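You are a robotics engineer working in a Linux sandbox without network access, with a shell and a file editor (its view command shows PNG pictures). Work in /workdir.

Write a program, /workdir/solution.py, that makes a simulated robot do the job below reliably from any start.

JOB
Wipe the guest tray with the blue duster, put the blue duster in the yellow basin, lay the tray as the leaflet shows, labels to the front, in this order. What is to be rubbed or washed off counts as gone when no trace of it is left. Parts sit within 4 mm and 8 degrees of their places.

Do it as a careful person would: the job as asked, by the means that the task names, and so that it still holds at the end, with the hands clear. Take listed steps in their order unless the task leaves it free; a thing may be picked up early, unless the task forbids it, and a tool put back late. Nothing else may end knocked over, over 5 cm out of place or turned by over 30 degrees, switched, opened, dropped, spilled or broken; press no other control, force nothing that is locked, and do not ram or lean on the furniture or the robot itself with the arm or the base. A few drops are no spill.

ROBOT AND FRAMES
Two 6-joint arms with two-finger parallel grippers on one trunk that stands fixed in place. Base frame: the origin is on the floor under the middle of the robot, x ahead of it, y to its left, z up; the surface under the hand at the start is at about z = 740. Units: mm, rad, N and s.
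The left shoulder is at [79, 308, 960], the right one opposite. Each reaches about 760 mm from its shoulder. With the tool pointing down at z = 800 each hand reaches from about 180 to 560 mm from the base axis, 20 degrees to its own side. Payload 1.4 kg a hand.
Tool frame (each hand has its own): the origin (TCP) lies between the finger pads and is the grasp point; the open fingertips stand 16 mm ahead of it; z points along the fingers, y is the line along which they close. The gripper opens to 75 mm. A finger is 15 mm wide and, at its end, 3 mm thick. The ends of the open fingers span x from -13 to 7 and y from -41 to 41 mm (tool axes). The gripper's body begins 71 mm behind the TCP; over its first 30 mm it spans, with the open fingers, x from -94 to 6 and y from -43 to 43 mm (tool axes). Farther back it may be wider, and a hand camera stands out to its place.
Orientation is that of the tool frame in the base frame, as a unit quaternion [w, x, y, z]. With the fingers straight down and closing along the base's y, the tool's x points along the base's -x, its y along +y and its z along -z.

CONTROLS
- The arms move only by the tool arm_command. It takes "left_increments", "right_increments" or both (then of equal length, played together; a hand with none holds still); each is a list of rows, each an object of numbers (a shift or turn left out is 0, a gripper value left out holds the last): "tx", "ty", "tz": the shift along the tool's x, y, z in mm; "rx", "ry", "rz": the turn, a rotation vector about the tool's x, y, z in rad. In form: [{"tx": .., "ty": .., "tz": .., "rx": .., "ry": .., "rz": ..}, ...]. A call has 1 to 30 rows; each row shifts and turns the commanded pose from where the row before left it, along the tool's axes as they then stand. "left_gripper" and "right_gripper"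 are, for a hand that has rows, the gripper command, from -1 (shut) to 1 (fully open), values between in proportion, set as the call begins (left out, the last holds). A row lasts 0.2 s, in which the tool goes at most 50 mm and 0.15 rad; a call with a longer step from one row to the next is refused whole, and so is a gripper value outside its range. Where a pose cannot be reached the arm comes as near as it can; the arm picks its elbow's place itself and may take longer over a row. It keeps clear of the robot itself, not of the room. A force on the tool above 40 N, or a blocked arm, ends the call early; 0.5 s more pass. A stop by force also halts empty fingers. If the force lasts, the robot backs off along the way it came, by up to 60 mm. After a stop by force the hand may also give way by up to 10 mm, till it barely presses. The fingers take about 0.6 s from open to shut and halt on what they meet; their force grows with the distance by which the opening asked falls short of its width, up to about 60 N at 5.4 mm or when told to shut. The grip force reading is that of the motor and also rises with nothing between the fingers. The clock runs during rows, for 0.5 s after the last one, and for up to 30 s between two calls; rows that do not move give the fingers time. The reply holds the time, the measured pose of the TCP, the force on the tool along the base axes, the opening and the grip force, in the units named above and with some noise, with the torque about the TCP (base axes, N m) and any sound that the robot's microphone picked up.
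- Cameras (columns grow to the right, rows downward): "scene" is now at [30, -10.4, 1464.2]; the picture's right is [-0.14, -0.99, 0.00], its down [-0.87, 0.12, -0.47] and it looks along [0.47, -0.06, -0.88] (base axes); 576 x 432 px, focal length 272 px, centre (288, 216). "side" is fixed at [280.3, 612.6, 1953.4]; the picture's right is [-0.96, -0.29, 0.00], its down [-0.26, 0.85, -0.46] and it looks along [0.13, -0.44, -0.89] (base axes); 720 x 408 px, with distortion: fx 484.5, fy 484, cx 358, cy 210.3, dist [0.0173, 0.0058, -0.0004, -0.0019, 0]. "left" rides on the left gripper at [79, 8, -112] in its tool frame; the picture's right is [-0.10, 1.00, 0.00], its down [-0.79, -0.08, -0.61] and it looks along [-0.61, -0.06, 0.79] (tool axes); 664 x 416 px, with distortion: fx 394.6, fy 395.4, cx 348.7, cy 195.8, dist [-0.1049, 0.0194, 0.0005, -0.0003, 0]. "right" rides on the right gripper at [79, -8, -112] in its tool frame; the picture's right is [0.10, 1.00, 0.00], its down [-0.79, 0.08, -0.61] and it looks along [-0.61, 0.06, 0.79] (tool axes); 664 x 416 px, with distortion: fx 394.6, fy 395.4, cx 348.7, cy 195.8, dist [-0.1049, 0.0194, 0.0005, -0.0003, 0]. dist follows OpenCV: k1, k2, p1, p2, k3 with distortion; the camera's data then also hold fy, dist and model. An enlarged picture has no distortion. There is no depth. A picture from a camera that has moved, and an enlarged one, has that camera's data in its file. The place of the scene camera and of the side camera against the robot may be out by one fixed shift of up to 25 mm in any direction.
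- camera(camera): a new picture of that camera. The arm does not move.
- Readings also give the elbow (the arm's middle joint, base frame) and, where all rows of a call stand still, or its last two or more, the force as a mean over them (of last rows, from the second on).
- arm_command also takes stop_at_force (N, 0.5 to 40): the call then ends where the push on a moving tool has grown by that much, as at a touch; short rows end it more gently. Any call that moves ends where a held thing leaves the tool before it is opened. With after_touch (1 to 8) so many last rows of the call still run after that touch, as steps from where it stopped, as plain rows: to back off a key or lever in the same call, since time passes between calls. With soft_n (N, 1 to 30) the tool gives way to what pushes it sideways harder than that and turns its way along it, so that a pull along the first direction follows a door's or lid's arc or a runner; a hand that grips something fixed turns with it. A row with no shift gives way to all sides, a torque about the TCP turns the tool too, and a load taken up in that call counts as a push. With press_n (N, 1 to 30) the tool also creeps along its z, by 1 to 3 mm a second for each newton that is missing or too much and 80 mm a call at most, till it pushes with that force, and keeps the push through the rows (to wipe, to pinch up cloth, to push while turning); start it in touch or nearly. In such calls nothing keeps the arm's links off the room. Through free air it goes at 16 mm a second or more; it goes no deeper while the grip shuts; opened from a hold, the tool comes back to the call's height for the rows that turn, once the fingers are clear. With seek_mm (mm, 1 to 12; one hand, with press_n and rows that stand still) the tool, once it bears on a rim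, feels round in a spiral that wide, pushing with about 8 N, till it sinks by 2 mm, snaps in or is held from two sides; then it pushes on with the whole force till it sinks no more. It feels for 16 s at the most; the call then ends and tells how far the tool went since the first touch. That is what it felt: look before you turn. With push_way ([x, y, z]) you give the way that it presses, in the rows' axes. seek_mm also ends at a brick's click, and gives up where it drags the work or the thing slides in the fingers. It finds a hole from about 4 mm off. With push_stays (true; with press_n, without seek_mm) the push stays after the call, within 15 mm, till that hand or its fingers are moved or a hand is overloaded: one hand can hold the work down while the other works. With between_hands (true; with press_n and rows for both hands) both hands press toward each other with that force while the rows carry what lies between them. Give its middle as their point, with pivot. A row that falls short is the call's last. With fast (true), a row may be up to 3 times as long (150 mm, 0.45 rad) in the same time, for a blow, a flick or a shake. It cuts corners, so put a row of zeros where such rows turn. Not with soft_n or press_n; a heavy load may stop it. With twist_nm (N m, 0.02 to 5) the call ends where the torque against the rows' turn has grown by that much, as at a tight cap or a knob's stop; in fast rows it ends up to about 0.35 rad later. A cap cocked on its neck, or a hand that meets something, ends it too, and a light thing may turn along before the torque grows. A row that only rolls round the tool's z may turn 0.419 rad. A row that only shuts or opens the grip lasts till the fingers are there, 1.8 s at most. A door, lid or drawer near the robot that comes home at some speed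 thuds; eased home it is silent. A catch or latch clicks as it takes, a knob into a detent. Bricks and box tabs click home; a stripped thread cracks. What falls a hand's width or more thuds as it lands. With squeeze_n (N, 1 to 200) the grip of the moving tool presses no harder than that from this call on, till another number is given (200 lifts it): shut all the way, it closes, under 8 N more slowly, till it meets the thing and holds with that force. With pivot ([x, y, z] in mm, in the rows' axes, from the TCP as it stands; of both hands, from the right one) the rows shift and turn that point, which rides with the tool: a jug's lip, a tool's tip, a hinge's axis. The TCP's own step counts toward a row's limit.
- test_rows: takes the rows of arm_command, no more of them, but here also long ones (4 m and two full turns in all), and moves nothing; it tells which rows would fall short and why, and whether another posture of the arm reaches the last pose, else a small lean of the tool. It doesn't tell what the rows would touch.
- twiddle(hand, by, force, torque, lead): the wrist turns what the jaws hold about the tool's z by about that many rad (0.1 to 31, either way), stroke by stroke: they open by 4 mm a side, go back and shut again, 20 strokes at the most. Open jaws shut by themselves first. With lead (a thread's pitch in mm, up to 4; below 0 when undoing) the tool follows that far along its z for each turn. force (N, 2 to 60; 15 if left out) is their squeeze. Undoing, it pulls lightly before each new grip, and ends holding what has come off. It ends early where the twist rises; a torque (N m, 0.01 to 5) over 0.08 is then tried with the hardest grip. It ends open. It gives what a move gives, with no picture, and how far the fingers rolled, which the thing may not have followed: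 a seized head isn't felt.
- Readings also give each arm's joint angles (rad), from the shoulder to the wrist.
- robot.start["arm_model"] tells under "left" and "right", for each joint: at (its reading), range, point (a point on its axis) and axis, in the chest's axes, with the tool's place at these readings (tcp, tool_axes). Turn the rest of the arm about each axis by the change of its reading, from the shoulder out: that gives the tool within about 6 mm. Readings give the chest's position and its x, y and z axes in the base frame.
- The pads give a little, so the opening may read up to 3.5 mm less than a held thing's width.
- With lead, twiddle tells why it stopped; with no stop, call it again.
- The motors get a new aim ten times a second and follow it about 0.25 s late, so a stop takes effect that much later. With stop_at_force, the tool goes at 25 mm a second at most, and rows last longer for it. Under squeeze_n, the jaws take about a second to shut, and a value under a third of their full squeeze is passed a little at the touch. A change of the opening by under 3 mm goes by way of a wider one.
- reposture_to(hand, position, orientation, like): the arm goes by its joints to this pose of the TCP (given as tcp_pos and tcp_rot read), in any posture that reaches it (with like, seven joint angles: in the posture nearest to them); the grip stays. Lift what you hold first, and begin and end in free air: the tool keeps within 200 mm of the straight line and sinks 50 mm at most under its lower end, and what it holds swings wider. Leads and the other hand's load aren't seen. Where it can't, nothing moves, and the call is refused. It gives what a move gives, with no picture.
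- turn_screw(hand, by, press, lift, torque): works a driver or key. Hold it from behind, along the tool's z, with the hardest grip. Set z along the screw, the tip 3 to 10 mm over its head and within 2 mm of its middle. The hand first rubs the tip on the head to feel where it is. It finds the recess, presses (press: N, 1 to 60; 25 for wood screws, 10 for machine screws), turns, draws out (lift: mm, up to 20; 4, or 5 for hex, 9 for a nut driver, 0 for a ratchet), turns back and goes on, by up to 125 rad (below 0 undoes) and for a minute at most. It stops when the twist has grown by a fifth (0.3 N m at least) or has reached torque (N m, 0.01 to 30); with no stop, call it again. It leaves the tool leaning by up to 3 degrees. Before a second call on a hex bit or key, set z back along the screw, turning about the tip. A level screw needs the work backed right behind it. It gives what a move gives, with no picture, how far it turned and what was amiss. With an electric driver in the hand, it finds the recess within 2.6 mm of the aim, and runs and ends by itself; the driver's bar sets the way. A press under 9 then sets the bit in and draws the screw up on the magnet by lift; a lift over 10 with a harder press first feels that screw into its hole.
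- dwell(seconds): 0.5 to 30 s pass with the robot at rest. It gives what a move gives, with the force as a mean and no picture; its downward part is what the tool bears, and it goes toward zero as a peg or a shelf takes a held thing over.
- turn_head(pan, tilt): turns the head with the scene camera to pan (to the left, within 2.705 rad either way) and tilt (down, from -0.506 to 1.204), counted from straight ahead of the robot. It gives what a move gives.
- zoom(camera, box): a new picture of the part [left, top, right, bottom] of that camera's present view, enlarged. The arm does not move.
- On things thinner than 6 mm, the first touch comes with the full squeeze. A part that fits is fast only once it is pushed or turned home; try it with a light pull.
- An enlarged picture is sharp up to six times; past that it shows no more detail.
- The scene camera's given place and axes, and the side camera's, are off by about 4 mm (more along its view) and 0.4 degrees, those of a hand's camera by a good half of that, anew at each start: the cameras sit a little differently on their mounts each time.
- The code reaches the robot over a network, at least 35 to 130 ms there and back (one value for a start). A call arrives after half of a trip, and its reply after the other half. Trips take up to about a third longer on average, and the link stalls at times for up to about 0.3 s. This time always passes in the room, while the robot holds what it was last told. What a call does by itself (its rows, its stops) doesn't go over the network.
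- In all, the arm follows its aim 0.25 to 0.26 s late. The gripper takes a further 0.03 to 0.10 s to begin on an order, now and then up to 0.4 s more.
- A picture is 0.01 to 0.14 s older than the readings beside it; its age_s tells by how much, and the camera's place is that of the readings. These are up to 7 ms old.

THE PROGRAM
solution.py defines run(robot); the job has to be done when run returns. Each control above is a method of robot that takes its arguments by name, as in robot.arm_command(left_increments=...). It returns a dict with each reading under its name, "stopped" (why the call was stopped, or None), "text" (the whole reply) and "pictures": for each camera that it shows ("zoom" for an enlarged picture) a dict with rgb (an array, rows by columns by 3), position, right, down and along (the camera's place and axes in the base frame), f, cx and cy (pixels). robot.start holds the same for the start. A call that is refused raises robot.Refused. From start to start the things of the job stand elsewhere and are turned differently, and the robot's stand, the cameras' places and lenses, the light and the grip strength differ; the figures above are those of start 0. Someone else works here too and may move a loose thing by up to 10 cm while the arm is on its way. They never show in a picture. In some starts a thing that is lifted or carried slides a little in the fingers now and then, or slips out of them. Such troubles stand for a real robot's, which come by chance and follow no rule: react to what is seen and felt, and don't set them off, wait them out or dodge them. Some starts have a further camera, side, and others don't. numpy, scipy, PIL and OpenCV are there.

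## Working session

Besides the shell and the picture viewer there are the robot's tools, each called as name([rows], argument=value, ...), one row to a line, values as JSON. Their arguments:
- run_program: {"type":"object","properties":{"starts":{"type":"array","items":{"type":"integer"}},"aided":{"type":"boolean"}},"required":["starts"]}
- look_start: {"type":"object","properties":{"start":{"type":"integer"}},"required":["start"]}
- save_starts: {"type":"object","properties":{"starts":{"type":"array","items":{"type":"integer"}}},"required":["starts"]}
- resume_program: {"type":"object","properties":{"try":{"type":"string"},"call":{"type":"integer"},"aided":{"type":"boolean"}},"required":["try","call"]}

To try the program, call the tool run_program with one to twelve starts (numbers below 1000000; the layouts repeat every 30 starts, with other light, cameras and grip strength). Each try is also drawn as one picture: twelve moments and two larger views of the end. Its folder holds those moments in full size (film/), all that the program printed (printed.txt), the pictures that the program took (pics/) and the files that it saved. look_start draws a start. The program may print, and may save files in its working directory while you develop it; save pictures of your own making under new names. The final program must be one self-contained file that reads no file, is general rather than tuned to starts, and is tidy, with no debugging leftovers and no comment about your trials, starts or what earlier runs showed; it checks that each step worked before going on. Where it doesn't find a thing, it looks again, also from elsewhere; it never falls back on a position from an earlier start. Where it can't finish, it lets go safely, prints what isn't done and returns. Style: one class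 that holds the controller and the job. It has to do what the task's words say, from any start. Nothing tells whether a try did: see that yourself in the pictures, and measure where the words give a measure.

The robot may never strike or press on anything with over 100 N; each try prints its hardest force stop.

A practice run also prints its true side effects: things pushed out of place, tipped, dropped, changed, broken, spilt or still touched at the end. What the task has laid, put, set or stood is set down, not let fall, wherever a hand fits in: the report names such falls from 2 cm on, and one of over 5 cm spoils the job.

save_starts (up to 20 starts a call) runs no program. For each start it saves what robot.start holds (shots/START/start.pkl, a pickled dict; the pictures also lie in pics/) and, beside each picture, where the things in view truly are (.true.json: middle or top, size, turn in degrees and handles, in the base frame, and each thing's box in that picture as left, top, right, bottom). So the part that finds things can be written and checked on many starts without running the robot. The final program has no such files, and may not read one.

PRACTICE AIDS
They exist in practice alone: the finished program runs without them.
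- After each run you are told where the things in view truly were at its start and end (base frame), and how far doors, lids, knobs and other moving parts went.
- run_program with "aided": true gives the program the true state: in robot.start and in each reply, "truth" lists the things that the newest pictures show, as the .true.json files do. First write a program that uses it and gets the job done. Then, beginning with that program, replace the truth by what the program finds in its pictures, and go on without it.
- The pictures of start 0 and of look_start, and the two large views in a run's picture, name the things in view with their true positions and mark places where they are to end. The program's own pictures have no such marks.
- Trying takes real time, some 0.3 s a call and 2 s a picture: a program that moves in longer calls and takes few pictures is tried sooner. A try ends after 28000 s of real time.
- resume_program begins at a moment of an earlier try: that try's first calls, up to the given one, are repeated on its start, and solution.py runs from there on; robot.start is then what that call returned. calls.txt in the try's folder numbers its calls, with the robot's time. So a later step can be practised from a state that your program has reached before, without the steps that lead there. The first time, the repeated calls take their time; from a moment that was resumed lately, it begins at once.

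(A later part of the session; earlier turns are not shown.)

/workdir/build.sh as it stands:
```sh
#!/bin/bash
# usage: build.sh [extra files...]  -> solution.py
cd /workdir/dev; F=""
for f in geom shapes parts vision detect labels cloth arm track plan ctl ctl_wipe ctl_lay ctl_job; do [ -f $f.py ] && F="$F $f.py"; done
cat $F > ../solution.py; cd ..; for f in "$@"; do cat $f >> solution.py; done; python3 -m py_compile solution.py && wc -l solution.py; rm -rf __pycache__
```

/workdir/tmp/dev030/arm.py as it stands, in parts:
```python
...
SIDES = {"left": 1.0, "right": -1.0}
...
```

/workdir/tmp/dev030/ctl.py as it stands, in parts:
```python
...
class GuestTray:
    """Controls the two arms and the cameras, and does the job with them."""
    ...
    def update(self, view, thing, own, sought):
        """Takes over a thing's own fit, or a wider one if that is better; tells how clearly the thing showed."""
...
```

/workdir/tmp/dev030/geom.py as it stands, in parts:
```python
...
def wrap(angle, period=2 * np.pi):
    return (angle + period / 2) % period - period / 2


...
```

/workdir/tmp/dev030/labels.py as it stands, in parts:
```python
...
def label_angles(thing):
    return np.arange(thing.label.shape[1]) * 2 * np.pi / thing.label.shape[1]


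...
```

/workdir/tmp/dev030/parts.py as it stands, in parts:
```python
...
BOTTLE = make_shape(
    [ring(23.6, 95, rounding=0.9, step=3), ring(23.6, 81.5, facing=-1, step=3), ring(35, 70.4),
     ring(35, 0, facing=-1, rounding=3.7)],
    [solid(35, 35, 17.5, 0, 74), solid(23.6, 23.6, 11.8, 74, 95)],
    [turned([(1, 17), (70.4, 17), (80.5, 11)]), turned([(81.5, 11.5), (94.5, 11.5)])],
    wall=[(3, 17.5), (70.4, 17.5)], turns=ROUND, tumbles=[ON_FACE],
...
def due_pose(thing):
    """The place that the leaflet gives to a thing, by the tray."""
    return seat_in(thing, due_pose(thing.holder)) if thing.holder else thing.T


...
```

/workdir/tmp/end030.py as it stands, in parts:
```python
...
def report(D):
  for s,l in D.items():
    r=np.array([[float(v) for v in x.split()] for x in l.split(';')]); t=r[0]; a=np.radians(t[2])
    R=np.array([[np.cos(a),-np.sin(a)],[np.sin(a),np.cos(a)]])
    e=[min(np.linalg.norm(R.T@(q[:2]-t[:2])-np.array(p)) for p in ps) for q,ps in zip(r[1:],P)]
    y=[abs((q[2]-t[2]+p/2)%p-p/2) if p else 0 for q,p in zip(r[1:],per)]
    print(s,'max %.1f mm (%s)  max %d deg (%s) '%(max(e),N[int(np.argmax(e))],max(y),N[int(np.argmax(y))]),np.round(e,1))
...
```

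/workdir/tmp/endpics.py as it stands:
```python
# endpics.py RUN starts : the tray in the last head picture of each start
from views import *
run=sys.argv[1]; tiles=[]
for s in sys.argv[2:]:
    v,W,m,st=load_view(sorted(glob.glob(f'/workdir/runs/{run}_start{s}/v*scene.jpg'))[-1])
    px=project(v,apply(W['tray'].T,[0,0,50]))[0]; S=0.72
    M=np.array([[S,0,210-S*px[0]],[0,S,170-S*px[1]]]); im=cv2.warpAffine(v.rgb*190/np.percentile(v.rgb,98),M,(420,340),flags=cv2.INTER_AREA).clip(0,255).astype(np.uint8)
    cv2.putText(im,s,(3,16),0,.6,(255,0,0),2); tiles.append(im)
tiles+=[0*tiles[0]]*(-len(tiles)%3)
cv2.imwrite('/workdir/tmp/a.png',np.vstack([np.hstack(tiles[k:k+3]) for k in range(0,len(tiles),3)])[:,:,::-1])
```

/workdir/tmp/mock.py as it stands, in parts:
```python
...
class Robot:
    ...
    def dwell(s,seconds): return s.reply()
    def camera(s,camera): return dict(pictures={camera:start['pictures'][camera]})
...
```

```bash
cd /workdir; cat > tmp/res.py <<'E'


GuestTray.wipe = lambda self: True
_limit = 1600
_job = []
_fl = find_leaflet


def find_leaflet(view, leaflet):
    _fl(view, leaflet)
    if _job:
        job = _job.pop()
        for t in job.parts[:14]:
            t.T, t.tries, t.allowance = due_pose(t), 1, 0.07
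            if t.shape is BOTTLE:
                t.label[0] = -0.5 * (wrap(label_angles(t)) / 0.04) ** 2
                t.label[1] = -100
            elif t.label is not None:
                t.label[0, 0] = 20
        job.things["front glass"].lost_at = [np.array([770, -340, 800.0])]
        job.things["front glass"].tries = 1


def run(robot):
    start = robot.start
    start.update(robot.dwell(seconds=0.5))
    start["pictures"] = {n: robot.camera(camera=n)["pictures"][n] for n in SIDES}
    start.setdefault("head pan, tilt", [0.0, 1.05])
    job = GuestTray(robot)
    for arm in job.arms:
        arm.parked = True
        arm.gap = arm.opening = max(start[arm.name + "_finger_gap"], 0.0)
    _job.append(job)
    job.run()
E
./build.sh dev/debug.py tmp/res.py; sed -n '/    def travel/,/^$/p;/    def follow(/,/^$/p' dev/ctl.py
```

```text
3266 solution.py
    def follow(self, arm, legs, speed=180.0, free=True, **options):
        """Moves along paths of readings, one after another. In free air it has to arrive, and learns the sag."""
        steps = [arm.q[None]]
        for leg in legs:
            if len(leg) and np.abs(leg - steps[-1][-1]).max() > 0.0015:
                steps.append(paced(arm.side, np.vstack([steps[-1][-1], leg]), speed))
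        aims, way = aims_for(arm, np.vstack(steps[1:] or steps))
        finished = self.send(arm, tool_pose(arm.side, aims), **options)
        goal, reached = true_tool(arm, np.array([steps[-1][-1], arm.q]))
        if free and np.linalg.norm((goal - reached)[:3, 3]) > 13:
            if not slackened(arm):
                arm.balked.append(goal)
            return False
        if finished and free and arm.in_step:
            arm.sag += 0.25 * np.abs(way) * np.clip(aims[-1] - way * FRICTION - arm.sag - arm.q, -0.012, 0.012)
        return finished

    def travel(self, arm, goal, **options):
        """Takes the arm, over all things, to these readings; the other arm makes way first."""
        if goal is None or not np.isfinite(goal).all():
            return False
        for other in self.arms:
            if other is not arm:
                self.park(other)
        if not arm.in_step:
            self.rise(arm)
        out = self.parking_way(arm)[::-1] if arm.parked else arm.q[None]
        arm.parked = False
        up, over, down = route(arm, out[-1], goal, self.obstacles())
        legs = [np.vstack([out, up]), over, down]
        return self.follow(arm, [np.vstack(legs[:2]), down] if len(out) > 1 else legs, **options)
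```

resume_program(try="031_start136", call=585)

```text
start 136: the program ran to its end; ended at 1492 s after 323 calls; force stops 0; side effects: none; picture: runs/032_start136/film.png
truly, at the start (base frame, mm): blue duster middle [307.0, -230.0, 750.0]; guest tray middle [370.0, 76.0, 750.0], turned -90.0 degrees; basin top [306.0, -230.0, 744.0], turned -80.0 degrees; teak bottle stand middle [230.0, 469.0, 752.0], turned -95.0 degrees; shampoo miniature middle [303.0, 297.0, 787.0], turned -42.0 degrees; conditioner miniature middle [386.0, 638.0, 787.0], turned 96.0 degrees; shower gel miniature middle [381.0, 413.0, 787.0], turned 84.0 degrees; body lotion miniature middle [496.0, 365.0, 787.0], turned 14.0 degrees; teak carton rack middle [684.0, 381.0, 755.0], turned -162.0 degrees; dental kit carton middle [555.0, 243.0, 790.0], turned -7.0 degrees; vanity kit carton middle [304.0, 390.0, 777.0], turned 68.0 degrees; shower cap carton middle [238.0, 630.0, 777.0], turned 138.0 degrees; grey soap dish middle [501.0, 466.0, 749.0], turned -115.0 degrees; wrapped guest soap middle [501.0, 606.0, 751.0], turned 177.0 degrees; teak coaster middle [721.0, -202.0, 748.0], turned 129.0 degrees; paper glass cover middle [615.0, -422.0, 748.0], turned 10.0 degrees
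truly, at the end (base frame, mm): blue duster middle [305.0, -229.0, 752.0]; guest tray middle [370.0, 76.0, 750.0], turned -90.0 degrees; basin top [306.0, -230.0, 744.0], turned -80.0 degrees; teak bottle stand middle [372.0, 135.0, 756.0], turned 90.0 degrees; shampoo miniature middle [372.0, 203.0, 797.0], turned -90.0 degrees; conditioner miniature middle [371.0, 158.0, 797.0], turned -90.0 degrees; shower gel miniature middle [372.0, 112.0, 797.0], turned -90.0 degrees; body lotion miniature middle [373.0, 67.0, 797.0], turned -90.0 degrees; teak carton rack middle [456.0, 135.0, 759.0], turned 90.0 degrees; dental kit carton middle [455.0, 194.0, 800.0], turned -90.0 degrees; vanity kit carton middle [457.0, 135.0, 787.0], turned -90.0 degrees; shower cap carton middle [457.0, 74.0, 787.0], turned -90.0 degrees; grey soap dish middle [294.0, 133.0, 753.0], turned 90.0 degrees; wrapped guest soap middle [293.0, 133.0, 759.0], turned -90.0 degrees; teak coaster middle [324.0, -41.0, 752.0], turned 174.0 degrees; tooth glass middle [421.0, -41.0, 793.0], turned -53.0 degrees
Done: tray wiped, duster in the basin, tray laid.
1492 s; tries 11113421111311411
```

```bash
cd /workdir; ./build.sh; diff solution.py tmp/solution030.py; cp solution.py tmp/solution033.py; grep -E "^(lay|take|hook|fetch)\(|LAID|find " runs/032_start136/trace.txt | cut -c1-150 | head -50; ./py ../tmp/endpics.py 032 136
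```

```text
3006 solution.py
1877c1877
<     if top_of(thing.shape, thing.T) > TABLE + 58 or radius_from(arm, middle_of(thing)) < 530:
---
>     if top_of(thing.shape, thing.T) > TABLE + 42 or radius_from(arm, middle_of(thing)) < 530:
   find basin:[ 311. -233.  754.]
   find front glass:[ 759. -383.  766.]LYING[ 24. -97.   0.] back cover:[ 620. -425.  748.] front cover:[ 414. -415.  748.]
lay( front glass )
fetch( front glass )
take( body lotion <borrow right w24 tilt0> )
hook( front glass <hook right cost 3.5 way [-89.  11.   0.] q [-0.1  1.4  0.7 -0.1  0.  -0. ]> )
   find front glass:-
lay( vanity kit )
take( vanity kit <lay left cost 0.9 w22 op46/42 tilt0 to [460. 133. 749.]> )
 LAID vanity kit [0.3 0.9 0. ] due [2.4 0.2] 0.1
lay( body lotion )
take( body lotion <lay left cost 0.0 w35 op59/55 tilt0 to [377.  63. 749.]> )
 LAID body lotion [ 0.2 -0.1 -0. ] due [0.1 0.6] 0.1
lay( front glass )
   find front glass:[ 667. -392.  767.]LEANS[   4. -100.    5.]
fetch( front glass )
take( back cover <set aside right cost 5.3 w59 op75/75 tilt25 to [ 460. -315.  740.]> )
take( front glass <lay right cost 6.3 w53 op67/73 tilt44 to [329. -46. 748.]> )
lay( front coaster )
   find front coaster:[370. -66. 752.] front glass:[284. -40. 770.]LYING[  -5. -100.    0.]
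take( front glass <set aside right cost 7.1 w53 op75/73 tilt0 to [ 392. -354.  766.]> )
 NOT LAID front coaster [20.7 40.9 -0. ] due [ 41.1 -20.3] 0.5
lay( front coaster )
fetch( front coaster )
take( front coaster <lay right cost 4.2 w6 op30/26 tilt0 to [329. -45. 744.]> )
 LAID front coaster [0.5 1.1 0. ] due [ 1.1 -0.5] 0.1
lay( vanity kit )
fetch( vanity kit )
take( vanity kit <lay left cost 0.8 w22 op46/42 tilt0 to [460. 133. 749.]> )
 LAID vanity kit [-0.3  0.9 -0. ] due [2.3 1.4] 0.1
lay( body lotion )
fetch( body lotion )
take( body lotion <lay left cost 0.0 w35 op59/55 tilt0 to [376.  64. 749.]> )
 LAID body lotion [-0.4  0.9  0. ] due [0.5 1.9] 0.3
lay( front glass )
take( front glass <lay right cost 0.0 w53 op75/73 tilt0 to [330. -46. 748.]> )
 LAID front glass [0.7 2.  0. ] due [0.4 0.4] 1.0
lay( vanity kit )
take( vanity kit <lay left cost 0.8 w22 op46/42 tilt5 to [460. 133. 749.]> )
 LAID vanity kit [ 0.1  0.7 -0. ] due [2.  0.8] 0.1
lay( back cover )
take( back cover <lay right cost 0.6 w59 op75/75 tilt0 to [426. -43. 822.]> )
 LAID back cover [1.9 0.4 0. ] due [ 0.9 -0.7] 0.1
lay( front cover )
take( front cover <lay right cost 0.6 w59 op75/75 tilt0 to [330. -45. 822.]> )
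 LAID front cover [-0.6 -1.5  0. ] due [-0.9  0.8] 0.4
lay( shower cap )
take( shower cap <lay left cost 0.1 w22 op46/42 tilt5 to [460.  72. 749.]> )
 LAID shower cap [ 0.2  0.7 -0. ] due [2.1 0. ] 0.1
```

View /workdir/tmp/a.png

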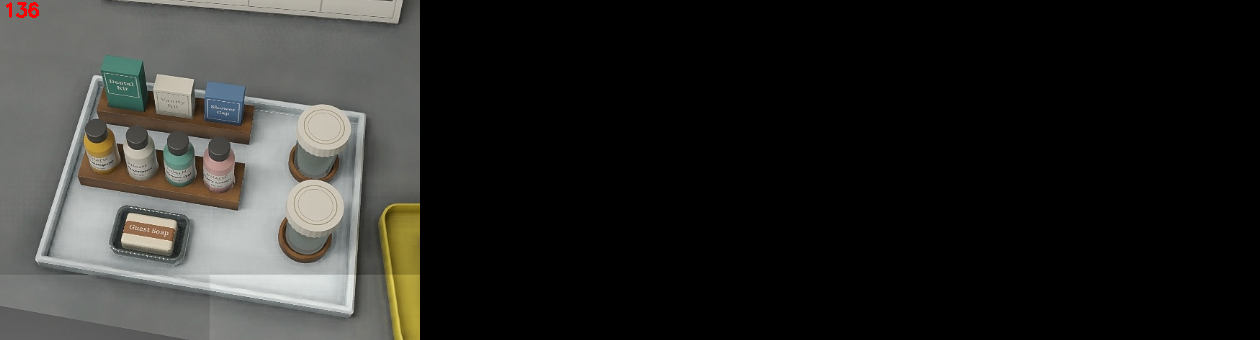

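run_program(starts=[148,149,150,151,152,153,154,155,156,157])

```text
start 148: the program ran to its end; ended at 1511 s after 790 calls; force stops 0; side effects: none; picture: runs/033_start148/film.png
truly, at the start (base frame, mm): blue duster middle [309.0, -194.0, 750.0]; guest tray middle [360.0, 150.0, 750.0], turned -90.0 degrees; basin top [309.0, -195.0, 744.0], turned -86.0 degrees; teak bottle stand middle [250.0, 663.0, 752.0], turned -83.0 degrees; shampoo miniature middle [434.0, 367.0, 787.0], turned -167.0 degrees; conditioner miniature middle [342.0, 656.0, 787.0], turned 75.0 degrees; shower gel miniature middle [196.0, 250.0, 787.0], turned 98.0 degrees; body lotion miniature middle [426.0, 463.0, 787.0], turned 57.0 degrees; teak carton rack middle [419.0, 550.0, 755.0], turned -11.0 degrees; dental kit carton middle [541.0, 127.0, 790.0], turned -29.0 degrees; vanity kit carton middle [540.0, 383.0, 777.0], turned 146.0 degrees; shower cap carton middle [619.0, 441.0, 777.0], turned 130.0 degrees; grey soap dish middle [592.0, 612.0, 749.0], turned 113.0 degrees; wrapped guest soap middle [305.0, 409.0, 751.0], turned -146.0 degrees; teak coaster middle [506.0, -393.0, 748.0], turned 146.0 degrees; tooth glass middle [567.0, -94.0, 783.0], turned 0.0 degrees
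truly, at the end (base frame, mm): blue duster middle [309.0, -196.0, 753.0]; guest tray middle [360.0, 150.0, 750.0], turned -90.0 degrees; basin top [309.0, -195.0, 744.0], turned -86.0 degrees; teak bottle stand middle [362.0, 207.0, 756.0], turned 90.0 degrees; shampoo miniature middle [362.0, 277.0, 797.0], turned -91.0 degrees; conditioner miniature middle [361.0, 231.0, 797.0], turned -91.0 degrees; shower gel miniature middle [362.0, 184.0, 797.0], turned -90.0 degrees; body lotion miniature middle [363.0, 139.0, 797.0], turned -92.0 degrees; teak carton rack middle [445.0, 209.0, 759.0], turned -90.0 degrees; dental kit carton middle [446.0, 269.0, 800.0], turned -90.0 degrees; vanity kit carton middle [445.0, 208.0, 787.0], turned -90.0 degrees; shower cap carton middle [443.0, 149.0, 787.0], turned -90.0 degrees; grey soap dish middle [284.0, 208.0, 753.0], turned -90.0 degrees; wrapped guest soap middle [285.0, 208.0, 759.0], turned -90.0 degrees; teak coaster middle [410.0, 33.0, 752.0], turned -35.0 degrees; tooth glass middle [412.0, 32.0, 793.0], turned 165.0 degrees
Done: tray wiped, duster in the basin, tray laid.

start 149: the program ran to its end; ended at 1351 s after 788 calls; force stops 0; side effects: none; picture: runs/033_start149/film.png
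truly, at the start (base frame, mm): blue duster middle [237.0, -231.0, 750.0]; guest tray middle [310.0, 100.0, 750.0], turned -90.0 degrees; basin top [236.0, -231.0, 744.0], turned -90.0 degrees; teak bottle stand middle [201.0, 470.0, 752.0], turned -74.0 degrees; shampoo miniature middle [497.0, 147.0, 787.0], turned -94.0 degrees; conditioner miniature middle [185.0, 322.0, 787.0], turned 44.0 degrees; shower gel miniature middle [313.0, 317.0, 787.0], turned -53.0 degrees; body lotion miniature middle [510.0, 337.0, 787.0], turned 38.0 degrees; teak carton rack middle [394.0, 394.0, 755.0], turned -82.0 degrees; dental kit carton middle [204.0, 647.0, 790.0], turned -58.0 degrees; vanity kit carton middle [621.0, 368.0, 777.0], turned -14.0 degrees; shower cap carton middle [484.0, 204.0, 777.0], turned -29.0 degrees; grey soap dish middle [512.0, 442.0, 749.0], turned 79.0 degrees; wrapped guest soap middle [470.0, 621.0, 751.0], turned 48.0 degrees; teak coaster middle [631.0, -292.0, 748.0], turned 10.0 degrees; tooth glass middle [506.0, -20.0, 783.0], turned -162.0 degrees
truly, at the end (base frame, mm): blue duster middle [233.0, -231.0, 752.0]; guest tray middle [310.0, 100.0, 750.0], turned -90.0 degrees; basin top [236.0, -231.0, 744.0], turned -90.0 degrees; teak bottle stand middle [312.0, 159.0, 756.0], turned 89.0 degrees; shampoo miniature middle [314.0, 227.0, 797.0], turned -91.0 degrees; conditioner miniature middle [313.0, 182.0, 797.0], turned -92.0 degrees; shower gel miniature middle [313.0, 135.0, 797.0], turned -91.0 degrees; body lotion miniature middle [311.0, 90.0, 797.0], turned -91.0 degrees; teak carton rack middle [395.0, 157.0, 759.0], turned 90.0 degrees; dental kit carton middle [395.0, 217.0, 800.0], turned -91.0 degrees; vanity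 kit carton middle [395.0, 158.0, 787.0], turned -91.0 degrees; shower cap carton middle [394.0, 96.0, 787.0], turned -91.0 degrees; grey soap dish middle [235.0, 156.0, 753.0], turned -90.0 degrees; wrapped guest soap middle [236.0, 156.0, 759.0], turned -89.0 degrees; teak coaster middle [264.0, -20.0, 752.0], turned 119.0 degrees; tooth glass middle [264.0, -19.0, 793.0], turned 158.0 degrees
Done: tray wiped, duster in the basin, tray laid.

start 150: the program ran to its end; ended at 1674 s after 957 calls; force stops 0; side effects: none; picture: runs/033_start150/film.png
truly, at the start (base frame, mm): blue duster middle [355.0, -320.0, 750.0]; guest tray middle [428.0, -56.0, 750.0], turned -180.0 degrees; basin top [355.0, -320.0, 744.0], turned -88.0 degrees; teak bottle stand middle [271.0, 322.0, 752.0], turned -88.0 degrees; shampoo miniature middle [295.0, 184.0, 787.0], turned 125.0 degrees; conditioner miniature middle [465.0, 425.0, 787.0], turned 161.0 degrees; shower gel miniature middle [454.0, 223.0, 787.0], turned 105.0 degrees; body lotion miniature middle [421.0, 143.0, 787.0], turned 15.0 degrees; teak carton rack middle [528.0, 350.0, 755.0], turned -91.0 degrees; dental kit carton middle [351.0, 398.0, 790.0], turned 139.0 degrees; vanity kit carton middle [539.0, 211.0, 777.0], turned -93.0 degrees; shower cap carton middle [630.0, 130.0, 777.0], turned 21.0 degrees; grey soap dish middle [684.0, 379.0, 749.0], turned -90.0 degrees; wrapped guest soap middle [617.0, 208.0, 751.0], turned 1.0 degrees; teak coaster middle [570.0, -347.0, 748.0], turned 87.0 degrees; tooth glass middle [568.0, -249.0, 783.0], turned 92.0 degrees
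truly, at the end (base frame, mm): blue duster middle [361.0, -324.0, 752.0]; guest tray middle [428.0, -56.0, 750.0], turned -180.0 degrees; basin top [355.0, -320.0, 744.0], turned -88.0 degrees; teak bottle stand middle [484.0, -57.0, 756.0], turned 0.0 degrees; shampoo miniature middle [553.0, -56.0, 797.0], turned -179.0 degrees; conditioner miniature middle [507.0, -56.0, 797.0], turned 179.0 degrees; shower gel miniature middle [461.0, -57.0, 797.0], turned 172.0 degrees; body lotion miniature middle [415.0, -58.0, 797.0], turned -180.0 degrees; teak carton rack middle [486.0, -140.0, 759.0], turned 0.0 degrees; dental kit carton middle [546.0, -140.0, 800.0], turned 180.0 degrees; vanity kit carton middle [487.0, -141.0, 787.0], turned -179.0 degrees; shower cap carton middle [426.0, -141.0, 787.0], turned 179.0 degrees; grey soap dish middle [486.0, 19.0, 753.0], turned -180.0 degrees; wrapped guest soap middle [486.0, 19.0, 759.0], turned 179.0 degrees; teak coaster middle [309.0, -11.0, 752.0], turned -80.0 degrees; tooth glass middle [310.0, -108.0, 793.0], turned -85.0 degrees
Done: tray wiped, duster in the basin, tray laid.

start 151: the program ran to its end; ended at 1170 s after 691 calls; force stops 0; side effects: none; picture: runs/033_start151/film.png
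truly, at the start (base frame, mm): blue duster middle [346.0, -211.0, 750.0]; guest tray middle [386.0, 133.0, 750.0], turned -88.0 degrees; basin top [346.0, -211.0, 744.0], turned -85.0 degrees; teak bottle stand middle [299.0, 577.0, 752.0], turned 85.0 degrees; shampoo miniature middle [692.0, 411.0, 787.0], turned 79.0 degrees; conditioner miniature middle [394.0, 352.0, 787.0], turned 74.0 degrees; shower gel miniature middle [301.0, 411.0, 787.0], turned -9.0 degrees; body lotion miniature middle [412.0, 628.0, 787.0], turned -126.0 degrees; teak carton rack middle [518.0, 478.0, 755.0], turned -87.0 degrees; dental kit carton middle [618.0, 264.0, 790.0], turned -164.0 degrees; vanity kit carton middle [453.0, 510.0, 777.0], turned 146.0 degrees; shower cap carton middle [244.0, 420.0, 777.0], turned 85.0 degrees; grey soap dish middle [614.0, 523.0, 749.0], turned -38.0 degrees; wrapped guest soap middle [515.0, 626.0, 751.0], turned -126.0 degrees; teak coaster middle [529.0, -128.0, 748.0], turned 25.0 degrees; tooth glass middle [442.0, -365.0, 783.0], turned -84.0 degrees
truly, at the end (base frame, mm): blue duster middle [347.0, -212.0, 753.0]; guest tray middle [386.0, 133.0, 750.0], turned -88.0 degrees; basin top [346.0, -211.0, 744.0], turned -85.0 degrees; teak bottle stand middle [385.0, 192.0, 756.0], turned -88.0 degrees; shampoo miniature middle [383.0, 262.0, 797.0], turned -87.0 degrees; conditioner miniature middle [384.0, 216.0, 797.0], turned -88.0 degrees; shower gel miniature middle [387.0, 170.0, 797.0], turned -87.0 degrees; body lotion miniature middle [389.0, 123.0, 797.0], turned -87.0 degrees; teak carton rack middle [468.0, 195.0, 759.0], turned -88.0 degrees; dental kit carton middle [467.0, 254.0, 800.0], turned -88.0 degrees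; vanity kit carton middle [469.0, 195.0, 787.0], turned -88.0 degrees; shower cap carton middle [470.0, 134.0, 787.0], turned -88.0 degrees; grey soap dish middle [309.0, 186.0, 753.0], turned 92.0 degrees; wrapped guest soap middle [308.0, 187.0, 759.0], turned -88.0 degrees; teak coaster middle [439.0, 16.0, 752.0], turned -150.0 degrees; tooth glass middle [440.0, 17.0, 793.0], turned -36.0 degrees
Done: tray wiped, duster in the basin, tray laid.

start 152: the program ran to its end; ended at 1129 s after 674 calls; force stops 0; side effects: none; picture: runs/033_start152/film.png
truly, at the start (base frame, mm): blue duster middle [304.0, -242.0, 750.0]; guest tray middle [321.0, 75.0, 750.0], turned 91.0 degrees; basin top [303.0, -243.0, 744.0], turned -92.0 degrees; teak bottle stand middle [295.0, 436.0, 752.0], turned 105.0 degrees; shampoo miniature middle [458.0, 586.0, 787.0], turned 72.0 degrees; conditioner miniature middle [491.0, 406.0, 787.0], turned 124.0 degrees; shower gel miniature middle [544.0, 26.0, 787.0], turned -101.0 degrees; body lotion miniature middle [220.0, 574.0, 787.0], turned 105.0 degrees; teak carton rack middle [660.0, 449.0, 755.0], turned 114.0 degrees; dental kit carton middle [554.0, 498.0, 790.0], turned -106.0 degrees; vanity kit carton middle [483.0, 311.0, 777.0], turned 135.0 degrees; shower cap carton middle [564.0, 360.0, 777.0], turned 107.0 degrees; grey soap dish middle [431.0, 492.0, 749.0], turned 180.0 degrees; wrapped guest soap middle [518.0, 115.0, 751.0], turned -45.0 degrees; teak coaster middle [650.0, -244.0, 748.0], turned -103.0 degrees; tooth glass middle [425.0, -401.0, 783.0], turned -60.0 degrees
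truly, at the end (base frame, mm): blue duster middle [299.0, -242.0, 752.0]; guest tray middle [321.0, 75.0, 750.0], turned 91.0 degrees; basin top [303.0, -243.0, 744.0], turned -92.0 degrees; teak bottle stand middle [321.0, 133.0, 756.0], turned 91.0 degrees; shampoo miniature middle [321.0, 201.0, 797.0], turned -90.0 degrees; conditioner miniature middle [321.0, 156.0, 797.0], turned -89.0 degrees; shower gel miniature middle [322.0, 110.0, 797.0], turned -88.0 degrees; body lotion miniature middle [323.0, 65.0, 797.0], turned -86.0 degrees; teak carton rack middle [404.0, 135.0, 759.0], turned -89.0 degrees; dental kit carton middle [403.0, 195.0, 800.0], turned -90.0 degrees; vanity kit carton middle [404.0, 135.0, 787.0], turned -89.0 degrees; shower cap carton middle [404.0, 75.0, 787.0], turned -90.0 degrees; grey soap dish middle [245.0, 132.0, 753.0], turned 91.0 degrees; wrapped guest soap middle [245.0, 132.0, 759.0], turned -89.0 degrees; teak coaster middle [277.0, -44.0, 752.0], turned 18.0 degrees; tooth glass middle [373.0, -43.0, 793.0], turned -47.0 degrees
Done: tray wiped, duster in the basin, tray laid.

start 153: the program ran to its end; ended at 1447 s after 853 calls; force stops 0; side effects: none; picture: runs/033_start153/film.png
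truly, at the start (base frame, mm): blue duster middle [365.0, -349.0, 750.0]; guest tray middle [416.0, 19.0, 750.0], turned -87.0 degrees; basin top [365.0, -349.0, 744.0], turned -88.0 degrees; teak bottle stand middle [263.0, 324.0, 752.0], turned 81.0 degrees; shampoo miniature middle [587.0, 522.0, 787.0], turned -40.0 degrees; conditioner miniature middle [785.0, 308.0, 787.0], turned 16.0 degrees; shower gel miniature middle [485.0, 303.0, 787.0], turned -78.0 degrees; body lotion miniature middle [285.0, 512.0, 787.0], turned 29.0 degrees; teak carton rack middle [602.0, 308.0, 755.0], turned -88.0 degrees; dental kit carton middle [378.0, 352.0, 790.0], turned -67.0 degrees; vanity kit carton middle [383.0, 253.0, 777.0], turned -69.0 degrees; shower cap carton middle [403.0, 495.0, 777.0], turned -30.0 degrees; grey soap dish middle [783.0, 232.0, 749.0], turned 10.0 degrees; wrapped guest soap middle [606.0, 64.0, 751.0], turned -163.0 degrees; teak coaster middle [511.0, -227.0, 748.0], turned -87.0 degrees; tooth glass middle [609.0, -143.0, 783.0], turned -131.0 degrees
truly, at the end (base frame, mm): blue duster middle [368.0, -349.0, 752.0]; guest tray middle [416.0, 19.0, 750.0], turned -87.0 degrees; basin top [365.0, -349.0, 744.0], turned -88.0 degrees; teak bottle stand middle [415.0, 76.0, 756.0], turned 92.0 degrees; shampoo miniature middle [413.0, 145.0, 797.0], turned -87.0 degrees; conditioner miniature middle [414.0, 100.0, 797.0], turned -88.0 degrees; shower gel miniature middle [416.0, 54.0, 797.0], turned -89.0 degrees; body lotion miniature middle [418.0, 8.0, 797.0], turned -87.0 degrees; teak carton rack middle [498.0, 81.0, 759.0], turned 92.0 degrees; dental kit carton middle [496.0, 140.0, 800.0], turned -88.0 degrees; vanity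 kit carton middle [498.0, 82.0, 787.0], turned -88.0 degrees; shower cap carton middle [501.0, 21.0, 787.0], turned -88.0 degrees; grey soap dish middle [339.0, 73.0, 753.0], turned 92.0 degrees; wrapped guest soap middle [339.0, 73.0, 759.0], turned -87.0 degrees; teak coaster middle [473.0, -97.0, 752.0], turned -53.0 degrees; tooth glass middle [377.0, -100.0, 793.0], turned -100.0 degrees
Done: tray wiped, duster in the basin, tray laid.

start 154: the program ran to its end; ended at 1134 s after 670 calls; force stops 0; side effects: none; picture: runs/033_start154/film.png
truly, at the start (base frame, mm): blue duster middle [345.0, -261.0, 750.0]; guest tray middle [401.0, 60.0, 750.0], turned -93.0 degrees; basin top [345.0, -262.0, 744.0], turned -90.0 degrees; teak bottle stand middle [295.0, 389.0, 752.0], turned -88.0 degrees; shampoo miniature middle [497.0, 553.0, 787.0], turned -133.0 degrees; conditioner miniature middle [380.0, 421.0, 787.0], turned -28.0 degrees; shower gel miniature middle [617.0, 225.0, 787.0], turned -67.0 degrees; body lotion miniature middle [367.0, 292.0, 787.0], turned 65.0 degrees; teak carton rack middle [525.0, 375.0, 755.0], turned -92.0 degrees; dental kit carton middle [598.0, 423.0, 790.0], turned 111.0 degrees; vanity kit carton middle [409.0, 355.0, 777.0], turned 1.0 degrees; shower cap carton middle [458.0, 294.0, 777.0], turned 111.0 degrees; grey soap dish middle [607.0, 537.0, 749.0], turned 28.0 degrees; wrapped guest soap middle [664.0, 338.0, 751.0], turned -88.0 degrees; teak coaster middle [680.0, -310.0, 748.0], turned 55.0 degrees; tooth glass middle [579.0, -204.0, 783.0], turned -93.0 degrees
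truly, at the end (base frame, mm): blue duster middle [344.0, -263.0, 751.0]; guest tray middle [401.0, 60.0, 750.0], turned -93.0 degrees; basin top [345.0, -261.0, 744.0], turned -90.0 degrees; teak bottle stand middle [406.0, 116.0, 756.0], turned -93.0 degrees; shampoo miniature middle [409.0, 185.0, 797.0], turned -93.0 degrees; conditioner miniature middle [408.0, 139.0, 797.0], turned -92.0 degrees; shower gel miniature middle [405.0, 94.0, 797.0], turned -92.0 degrees; body lotion miniature middle [403.0, 48.0, 797.0], turned -93.0 degrees; teak carton rack middle [489.0, 112.0, 759.0], turned -93.0 degrees; dental kit carton middle [492.0, 172.0, 800.0], turned -93.0 degrees; vanity kit carton middle [489.0, 111.0, 787.0], turned -92.0 degrees; shower cap carton middle [485.0, 52.0, 787.0], turned -94.0 degrees; grey soap dish middle [330.0, 119.0, 753.0], turned -93.0 degrees; wrapped guest soap middle [330.0, 121.0, 759.0], turned -93.0 degrees; teak coaster middle [352.0, -57.0, 752.0], turned 22.0 degrees; tooth glass middle [352.0, -56.0, 793.0], turned -144.0 degrees
Done: tray wiped, duster in the basin, tray laid.

start 155: the program ran to its end; ended at 1443 s after 811 calls; force stops 0; side effects: none; picture: runs/033_start155/film.png
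truly, at the start (base frame, mm): blue duster middle [396.0, -284.0, 750.0]; guest tray middle [424.0, -25.0, 750.0], turned -1.0 degrees; basin top [396.0, -284.0, 744.0], turned -98.0 degrees; teak bottle stand middle [290.0, 247.0, 752.0], turned -88.0 degrees; shampoo miniature middle [601.0, 504.0, 787.0], turned 13.0 degrees; conditioner miniature middle [384.0, 467.0, 787.0], turned 83.0 degrees; shower gel miniature middle [325.0, 443.0, 787.0], turned 9.0 degrees; body lotion miniature middle [302.0, 546.0, 787.0], turned 158.0 degrees; teak carton rack middle [519.0, 306.0, 755.0], turned 88.0 degrees; dental kit carton middle [501.0, 507.0, 790.0], turned 51.0 degrees; vanity kit carton middle [373.0, 269.0, 777.0], turned -111.0 degrees; shower cap carton middle [391.0, 331.0, 777.0], turned -28.0 degrees; grey soap dish middle [696.0, 388.0, 749.0], turned 41.0 degrees; wrapped guest soap middle [616.0, 205.0, 751.0], turned 78.0 degrees; teak coaster middle [554.0, -234.0, 748.0], turned -98.0 degrees; tooth glass middle [731.0, -228.0, 783.0], turned -175.0 degrees
truly, at the end (base frame, mm): blue duster middle [400.0, -288.0, 752.0]; guest tray middle [424.0, -25.0, 750.0], turned -1.0 degrees; basin top [396.0, -284.0, 744.0], turned -98.0 degrees; teak bottle stand middle [481.0, -28.0, 756.0], turned 0.0 degrees; shampoo miniature middle [550.0, -28.0, 797.0], turned -177.0 degrees; conditioner miniature middle [504.0, -27.0, 797.0], turned -179.0 degrees; shower gel miniature middle [459.0, -27.0, 797.0], turned -179.0 degrees; body lotion miniature middle [413.0, -28.0, 797.0], turned -179.0 degrees; teak carton rack middle [479.0, -111.0, 759.0], turned 0.0 degrees; dental kit carton middle [540.0, -112.0, 800.0], turned 180.0 degrees; vanity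 kit carton middle [480.0, -110.0, 787.0], turned 180.0 degrees; shower cap carton middle [419.0, -110.0, 787.0], turned 180.0 degrees; grey soap dish middle [482.0, 49.0, 753.0], turned -1.0 degrees; wrapped guest soap middle [483.0, 48.0, 759.0], turned 179.0 degrees; teak coaster middle [304.0, -73.0, 752.0], turned 143.0 degrees; tooth glass middle [304.0, -73.0, 793.0], turned 86.0 degrees
Done: tray wiped, duster in the basin, tray laid.

start 156: the program ran to its end; ended at 1421 s after 842 calls; force stops 0; side effects: none; picture: runs/033_start156/film.png
truly, at the start (base frame, mm): blue duster middle [317.0, -443.0, 750.0]; guest tray middle [337.0, -119.0, 750.0], turned -91.0 degrees; basin top [317.0, -443.0, 744.0], turned -84.0 degrees; teak bottle stand middle [241.0, 222.0, 752.0], turned -96.0 degrees; shampoo miniature middle [321.0, 258.0, 787.0], turned -80.0 degrees; conditioner miniature middle [602.0, 210.0, 787.0], turned 170.0 degrees; shower gel miniature middle [439.0, 111.0, 787.0], turned 108.0 degrees; body lotion miniature middle [380.0, 285.0, 787.0], turned 168.0 degrees; teak carton rack middle [521.0, 232.0, 755.0], turned -94.0 degrees; dental kit carton middle [399.0, 197.0, 790.0], turned 147.0 degrees; vanity kit carton middle [610.0, 380.0, 777.0], turned 105.0 degrees; shower cap carton middle [329.0, 373.0, 777.0], turned -73.0 degrees; grey soap dish middle [672.0, 240.0, 749.0], turned 88.0 degrees; wrapped guest soap middle [550.0, 2.0, 751.0], turned 114.0 degrees; teak coaster middle [540.0, -151.0, 748.0], turned -114.0 degrees; tooth glass middle [483.0, -430.0, 783.0], turned -174.0 degrees
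truly, at the end (base frame, mm): blue duster middle [310.0, -442.0, 752.0]; guest tray middle [337.0, -119.0, 750.0], turned -91.0 degrees; basin top [317.0, -443.0, 744.0], turned -84.0 degrees; teak bottle stand middle [338.0, -61.0, 756.0], turned -91.0 degrees; shampoo miniature middle [340.0, 8.0, 797.0], turned -93.0 degrees; conditioner miniature middle [338.0, -39.0, 797.0], turned -91.0 degrees; shower gel miniature middle [338.0, -83.0, 797.0], turned -93.0 degrees; body lotion miniature middle [337.0, -129.0, 797.0], turned -91.0 degrees; teak carton rack middle [422.0, -62.0, 759.0], turned -91.0 degrees; dental kit carton middle [423.0, -2.0, 800.0], turned -90.0 degrees; vanity kit carton middle [423.0, -61.0, 787.0], turned -91.0 degrees; shower cap carton middle [420.0, -121.0, 787.0], turned -91.0 degrees; grey soap dish middle [263.0, -61.0, 753.0], turned 89.0 degrees; wrapped guest soap middle [262.0, -60.0, 759.0], turned -91.0 degrees; teak coaster middle [386.0, -237.0, 752.0], turned -103.0 degrees; tooth glass middle [290.0, -237.0, 793.0], turned 95.0 degrees
Done: tray wiped, duster in the basin, tray laid.

start 157: the program ran to its end; ended at 1085 s after 592 calls; force stops 0; side effects: none; picture: runs/033_start157/film.png
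truly, at the start (base frame, mm): blue duster middle [362.0, -384.0, 750.0]; guest tray middle [396.0, -52.0, 750.0], turned -91.0 degrees; basin top [362.0, -384.0, 744.0], turned -94.0 degrees; teak bottle stand middle [260.0, 249.0, 752.0], turned -96.0 degrees; shampoo miniature middle [438.0, 446.0, 787.0], turned -66.0 degrees; conditioner miniature middle [444.0, 208.0, 787.0], turned 90.0 degrees; shower gel miniature middle [381.0, 208.0, 787.0], turned -159.0 degrees; body lotion miniature middle [282.0, 416.0, 787.0], turned -53.0 degrees; teak carton rack middle [518.0, 290.0, 755.0], turned -99.0 degrees; dental kit carton middle [427.0, 295.0, 790.0], turned 57.0 degrees; vanity kit carton middle [562.0, -76.0, 777.0], turned 67.0 degrees; shower cap carton middle [362.0, 297.0, 777.0], turned 149.0 degrees; grey soap dish middle [632.0, 347.0, 749.0], turned -135.0 degrees; wrapped guest soap middle [610.0, 148.0, 751.0], turned -44.0 degrees; teak coaster middle [507.0, -318.0, 748.0], turned -85.0 degrees; tooth glass middle [600.0, -300.0, 783.0], turned 167.0 degrees
truly, at the end (base frame, mm): blue duster middle [357.0, -386.0, 753.0]; guest tray middle [396.0, -52.0, 750.0], turned -91.0 degrees; basin top [362.0, -384.0, 744.0], turned -94.0 degrees; teak bottle stand middle [399.0, 7.0, 756.0], turned -90.0 degrees; shampoo miniature middle [400.0, 76.0, 797.0], turned -89.0 degrees; conditioner miniature middle [399.0, 29.0, 797.0], turned -90.0 degrees; shower gel miniature middle [398.0, -15.0, 797.0], turned -90.0 degrees; body lotion miniature middle [398.0, -62.0, 797.0], turned -90.0 degrees; teak carton rack middle [482.0, 5.0, 759.0], turned 89.0 degrees; dental kit carton middle [482.0, 64.0, 800.0], turned -92.0 degrees; vanity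 kit carton middle [481.0, 6.0, 787.0], turned -91.0 degrees; shower cap carton middle [481.0, -56.0, 787.0], turned -91.0 degrees; grey soap dish middle [322.0, 6.0, 753.0], turned 90.0 degrees; wrapped guest soap middle [322.0, 6.0, 759.0], turned -90.0 degrees; teak coaster middle [446.0, -171.0, 752.0], turned -117.0 degrees; tooth glass middle [350.0, -170.0, 793.0], turned -92.0 degrees
Done: tray wiped, duster in the basin, tray laid.
```

```bash
cd /workdir && cmp solution.py tmp/solution033.py && echo same && cat > tmp/end033.py <<'EOF'
from end030 import report
D={
148:"360 150 -90;362 207 90;362 277 -91;361 231 -91;362 184 -90;363 139 -92;445 209 -90;446 269 -90;445 208 -90;443 149 -90;284 208 -90;285 208 -90;410 33 0;412 32 0",
149:"310 100 -90;312 159 89;314 227 -91;313 182 -92;313 135 -91;311 90 -91;395 157 90;395 217 -91;395 158 -91;394 96 -91;235 156 -90;236 156 -89;264 -20 0;264 -19 0",
150:"428 -56 180;484 -57 0;553 -56 -179;507 -56 179;461 -57 172;415 -58 180;486 -140 0;546 -140 180;487 -141 -179;426 -141 179;486 19 180;486 19 179;309 -11 0;310 -108 0",
151:"386 133 -88;385 192 -88;383 262 -87;384 216 -88;387 170 -87;389 123 -87;468 195 -88;467 254 -88;469 195 -88;470 134 -88;309 186 92;308 187 -88;439 16 0;440 17 0",
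152:"321 75 -89;321 133 91;321 201 -90;321 156 -89;322 110 -88;323 65 -86;404 135 -89;403 195 -90;404 135 -89;404 75 -90;245 132 91;245 132 -89;277 -44 0;373 -43 0",
153:"416 19 -87;415 76 92;413 145 -87;414 100 -88;416 54 -89;418 8 -87;498 81 92;496 140 -88;498 82 -88;501 21 -88;339 73 92;339 73 -87;473 -97 0;377 -100 0",
154:"401 60 -93;406 116 -93;409 185 -93;408 139 -92;405 94 -92;403 48 -93;489 112 -93;492 172 -93;489 111 -92;485 52 -94;330 119 -93;330 121 -93;352 -57 0;352 -56 0",
155:"424 -25 179;481 -28 0;550 -28 -177;504 -27 -179;459 -27 -179;413 -28 -179;479 -111 0;540 -112 180;480 -110 180;419 -110 180;482 49 -1;483 48 179;304 -73 0;304 -73 0",
156:"337 -119 -91;338 -61 -91;340 8 -93;338 -39 -91;338 -83 -93;337 -129 -91;422 -62 -91;423 -2 -90;423 -61 -91;420 -121 -91;263 -61 89;262 -60 -91;386 -237 0;290 -237 0",
157:"396 -52 -91;399 7 -90;400 76 -89;399 29 -90;398 -15 -90;398 -62 -90;482 5 89;482 64 -92;481 6 -91;481 -56 -91;322 6 90;322 6 -90;446 -171 0;350 -170 0"
}
if __name__=='__main__': report(D)
EOF
timeout 60 python3 tmp/end033.py; for s in $(seq 148 157); do echo "== $s"; grep -A1 dwell runs/033_start$s/calls.txt | cut -c1-110; done
```

```text
same
148 max 2.2 mm (cap)  max 2 deg (lotion)  [1.  0.  1.  1.  1.  1.  1.4 0.  2.2 1.  0.  1.5 2.1]
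149 max 2.2 mm (cap)  max 2 deg (cond)  [1.  2.  1.4 1.  1.4 1.  1.  0.  2.2 2.  2.2 1.8 1.1]
150 max 2.8 mm (shampoo)  max 8 deg (gel)  [2.2 2.8 2.8 2.2 2.  1.  1.  1.  0.  0.  0.  0.5 2.1]
151 max 2.3 mm (dish)  max 1 deg (shampoo)  [1.4 2.1 2.3 2.  1.1 1.4 0.2 1.1 1.  2.3 1.7 1.1 0.7]
152 max 2.1 mm (cap)  max 3 deg (lotion)  [1.  1.  0.6 0.4 1.  1.1 1.1 1.1 2.1 0.3 0.3 1.1 0.4]
153 max 1.9 mm (shampoo)  max 2 deg (gel)  [1.  1.9 0.2 0.2 0.6 0.4 1.8 0.6 0.5 0.9 0.9 0.9 1.7]
154 max 3.0 mm (dish)  max 1 deg (cond)  [1.8 1.8 1.9 0.9 1.1 1.5 1.4 2.5 1.7 3.  1.2 2.4 2.1]
155 max 1.7 mm (cond)  max 4 deg (shampoo)  [1.  1.5 1.7 0.6 1.2 1.5 0.5 1.1 1.5 1.3 1.  0.6 0.6]
156 max 2.6 mm (cond)  max 2 deg (shampoo)  [2.  1.2 2.6 1.9 2.1 1.1 1.2 1.5 2.5 1.3 1.1 1.7 0.3]
157 max 2.1 mm (gel)  max 2 deg (shampoo)  [1.  1.1 0.4 2.1 1.1 0.5 1.2 1.8 0.5 1.3 1.3 2.1 1.1]
== 148
== 149
175 485.9 s dwell
176 490.1 s arm_command
== 150
127 365.5 s dwell
128 366.2 s reposture_to
--
168 431.7 s dwell
169 432.5 s reposture_to
--
438 856.3 s dwell
439 857.0 s reposture_to
--
604 1172.8 s dwell
605 1173.6 s reposture_to
== 151
54 139.0 s dwell
55 139.1 s zoom
== 152
88 309.7 s dwell
89 314.3 s arm_command
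--
211 465.9 s dwell
212 467.1 s arm_command
--
358 676.4 s dwell
359 677.5 s arm_command
== 153
== 154
85 303.6 s dwell
86 304.7 s arm_command
== 155
164 431.8 s dwell
165 432.6 s reposture_to
--
392 808.7 s dwell
393 809.5 s reposture_to
--
602 1127.1 s dwell
603 1127.8 s reposture_to
--
627 1154.5 s dwell
628 1155.3 s reposture_to
== 156
== 157
68 209.5 s dwell
69 213.4 s arm_command
```

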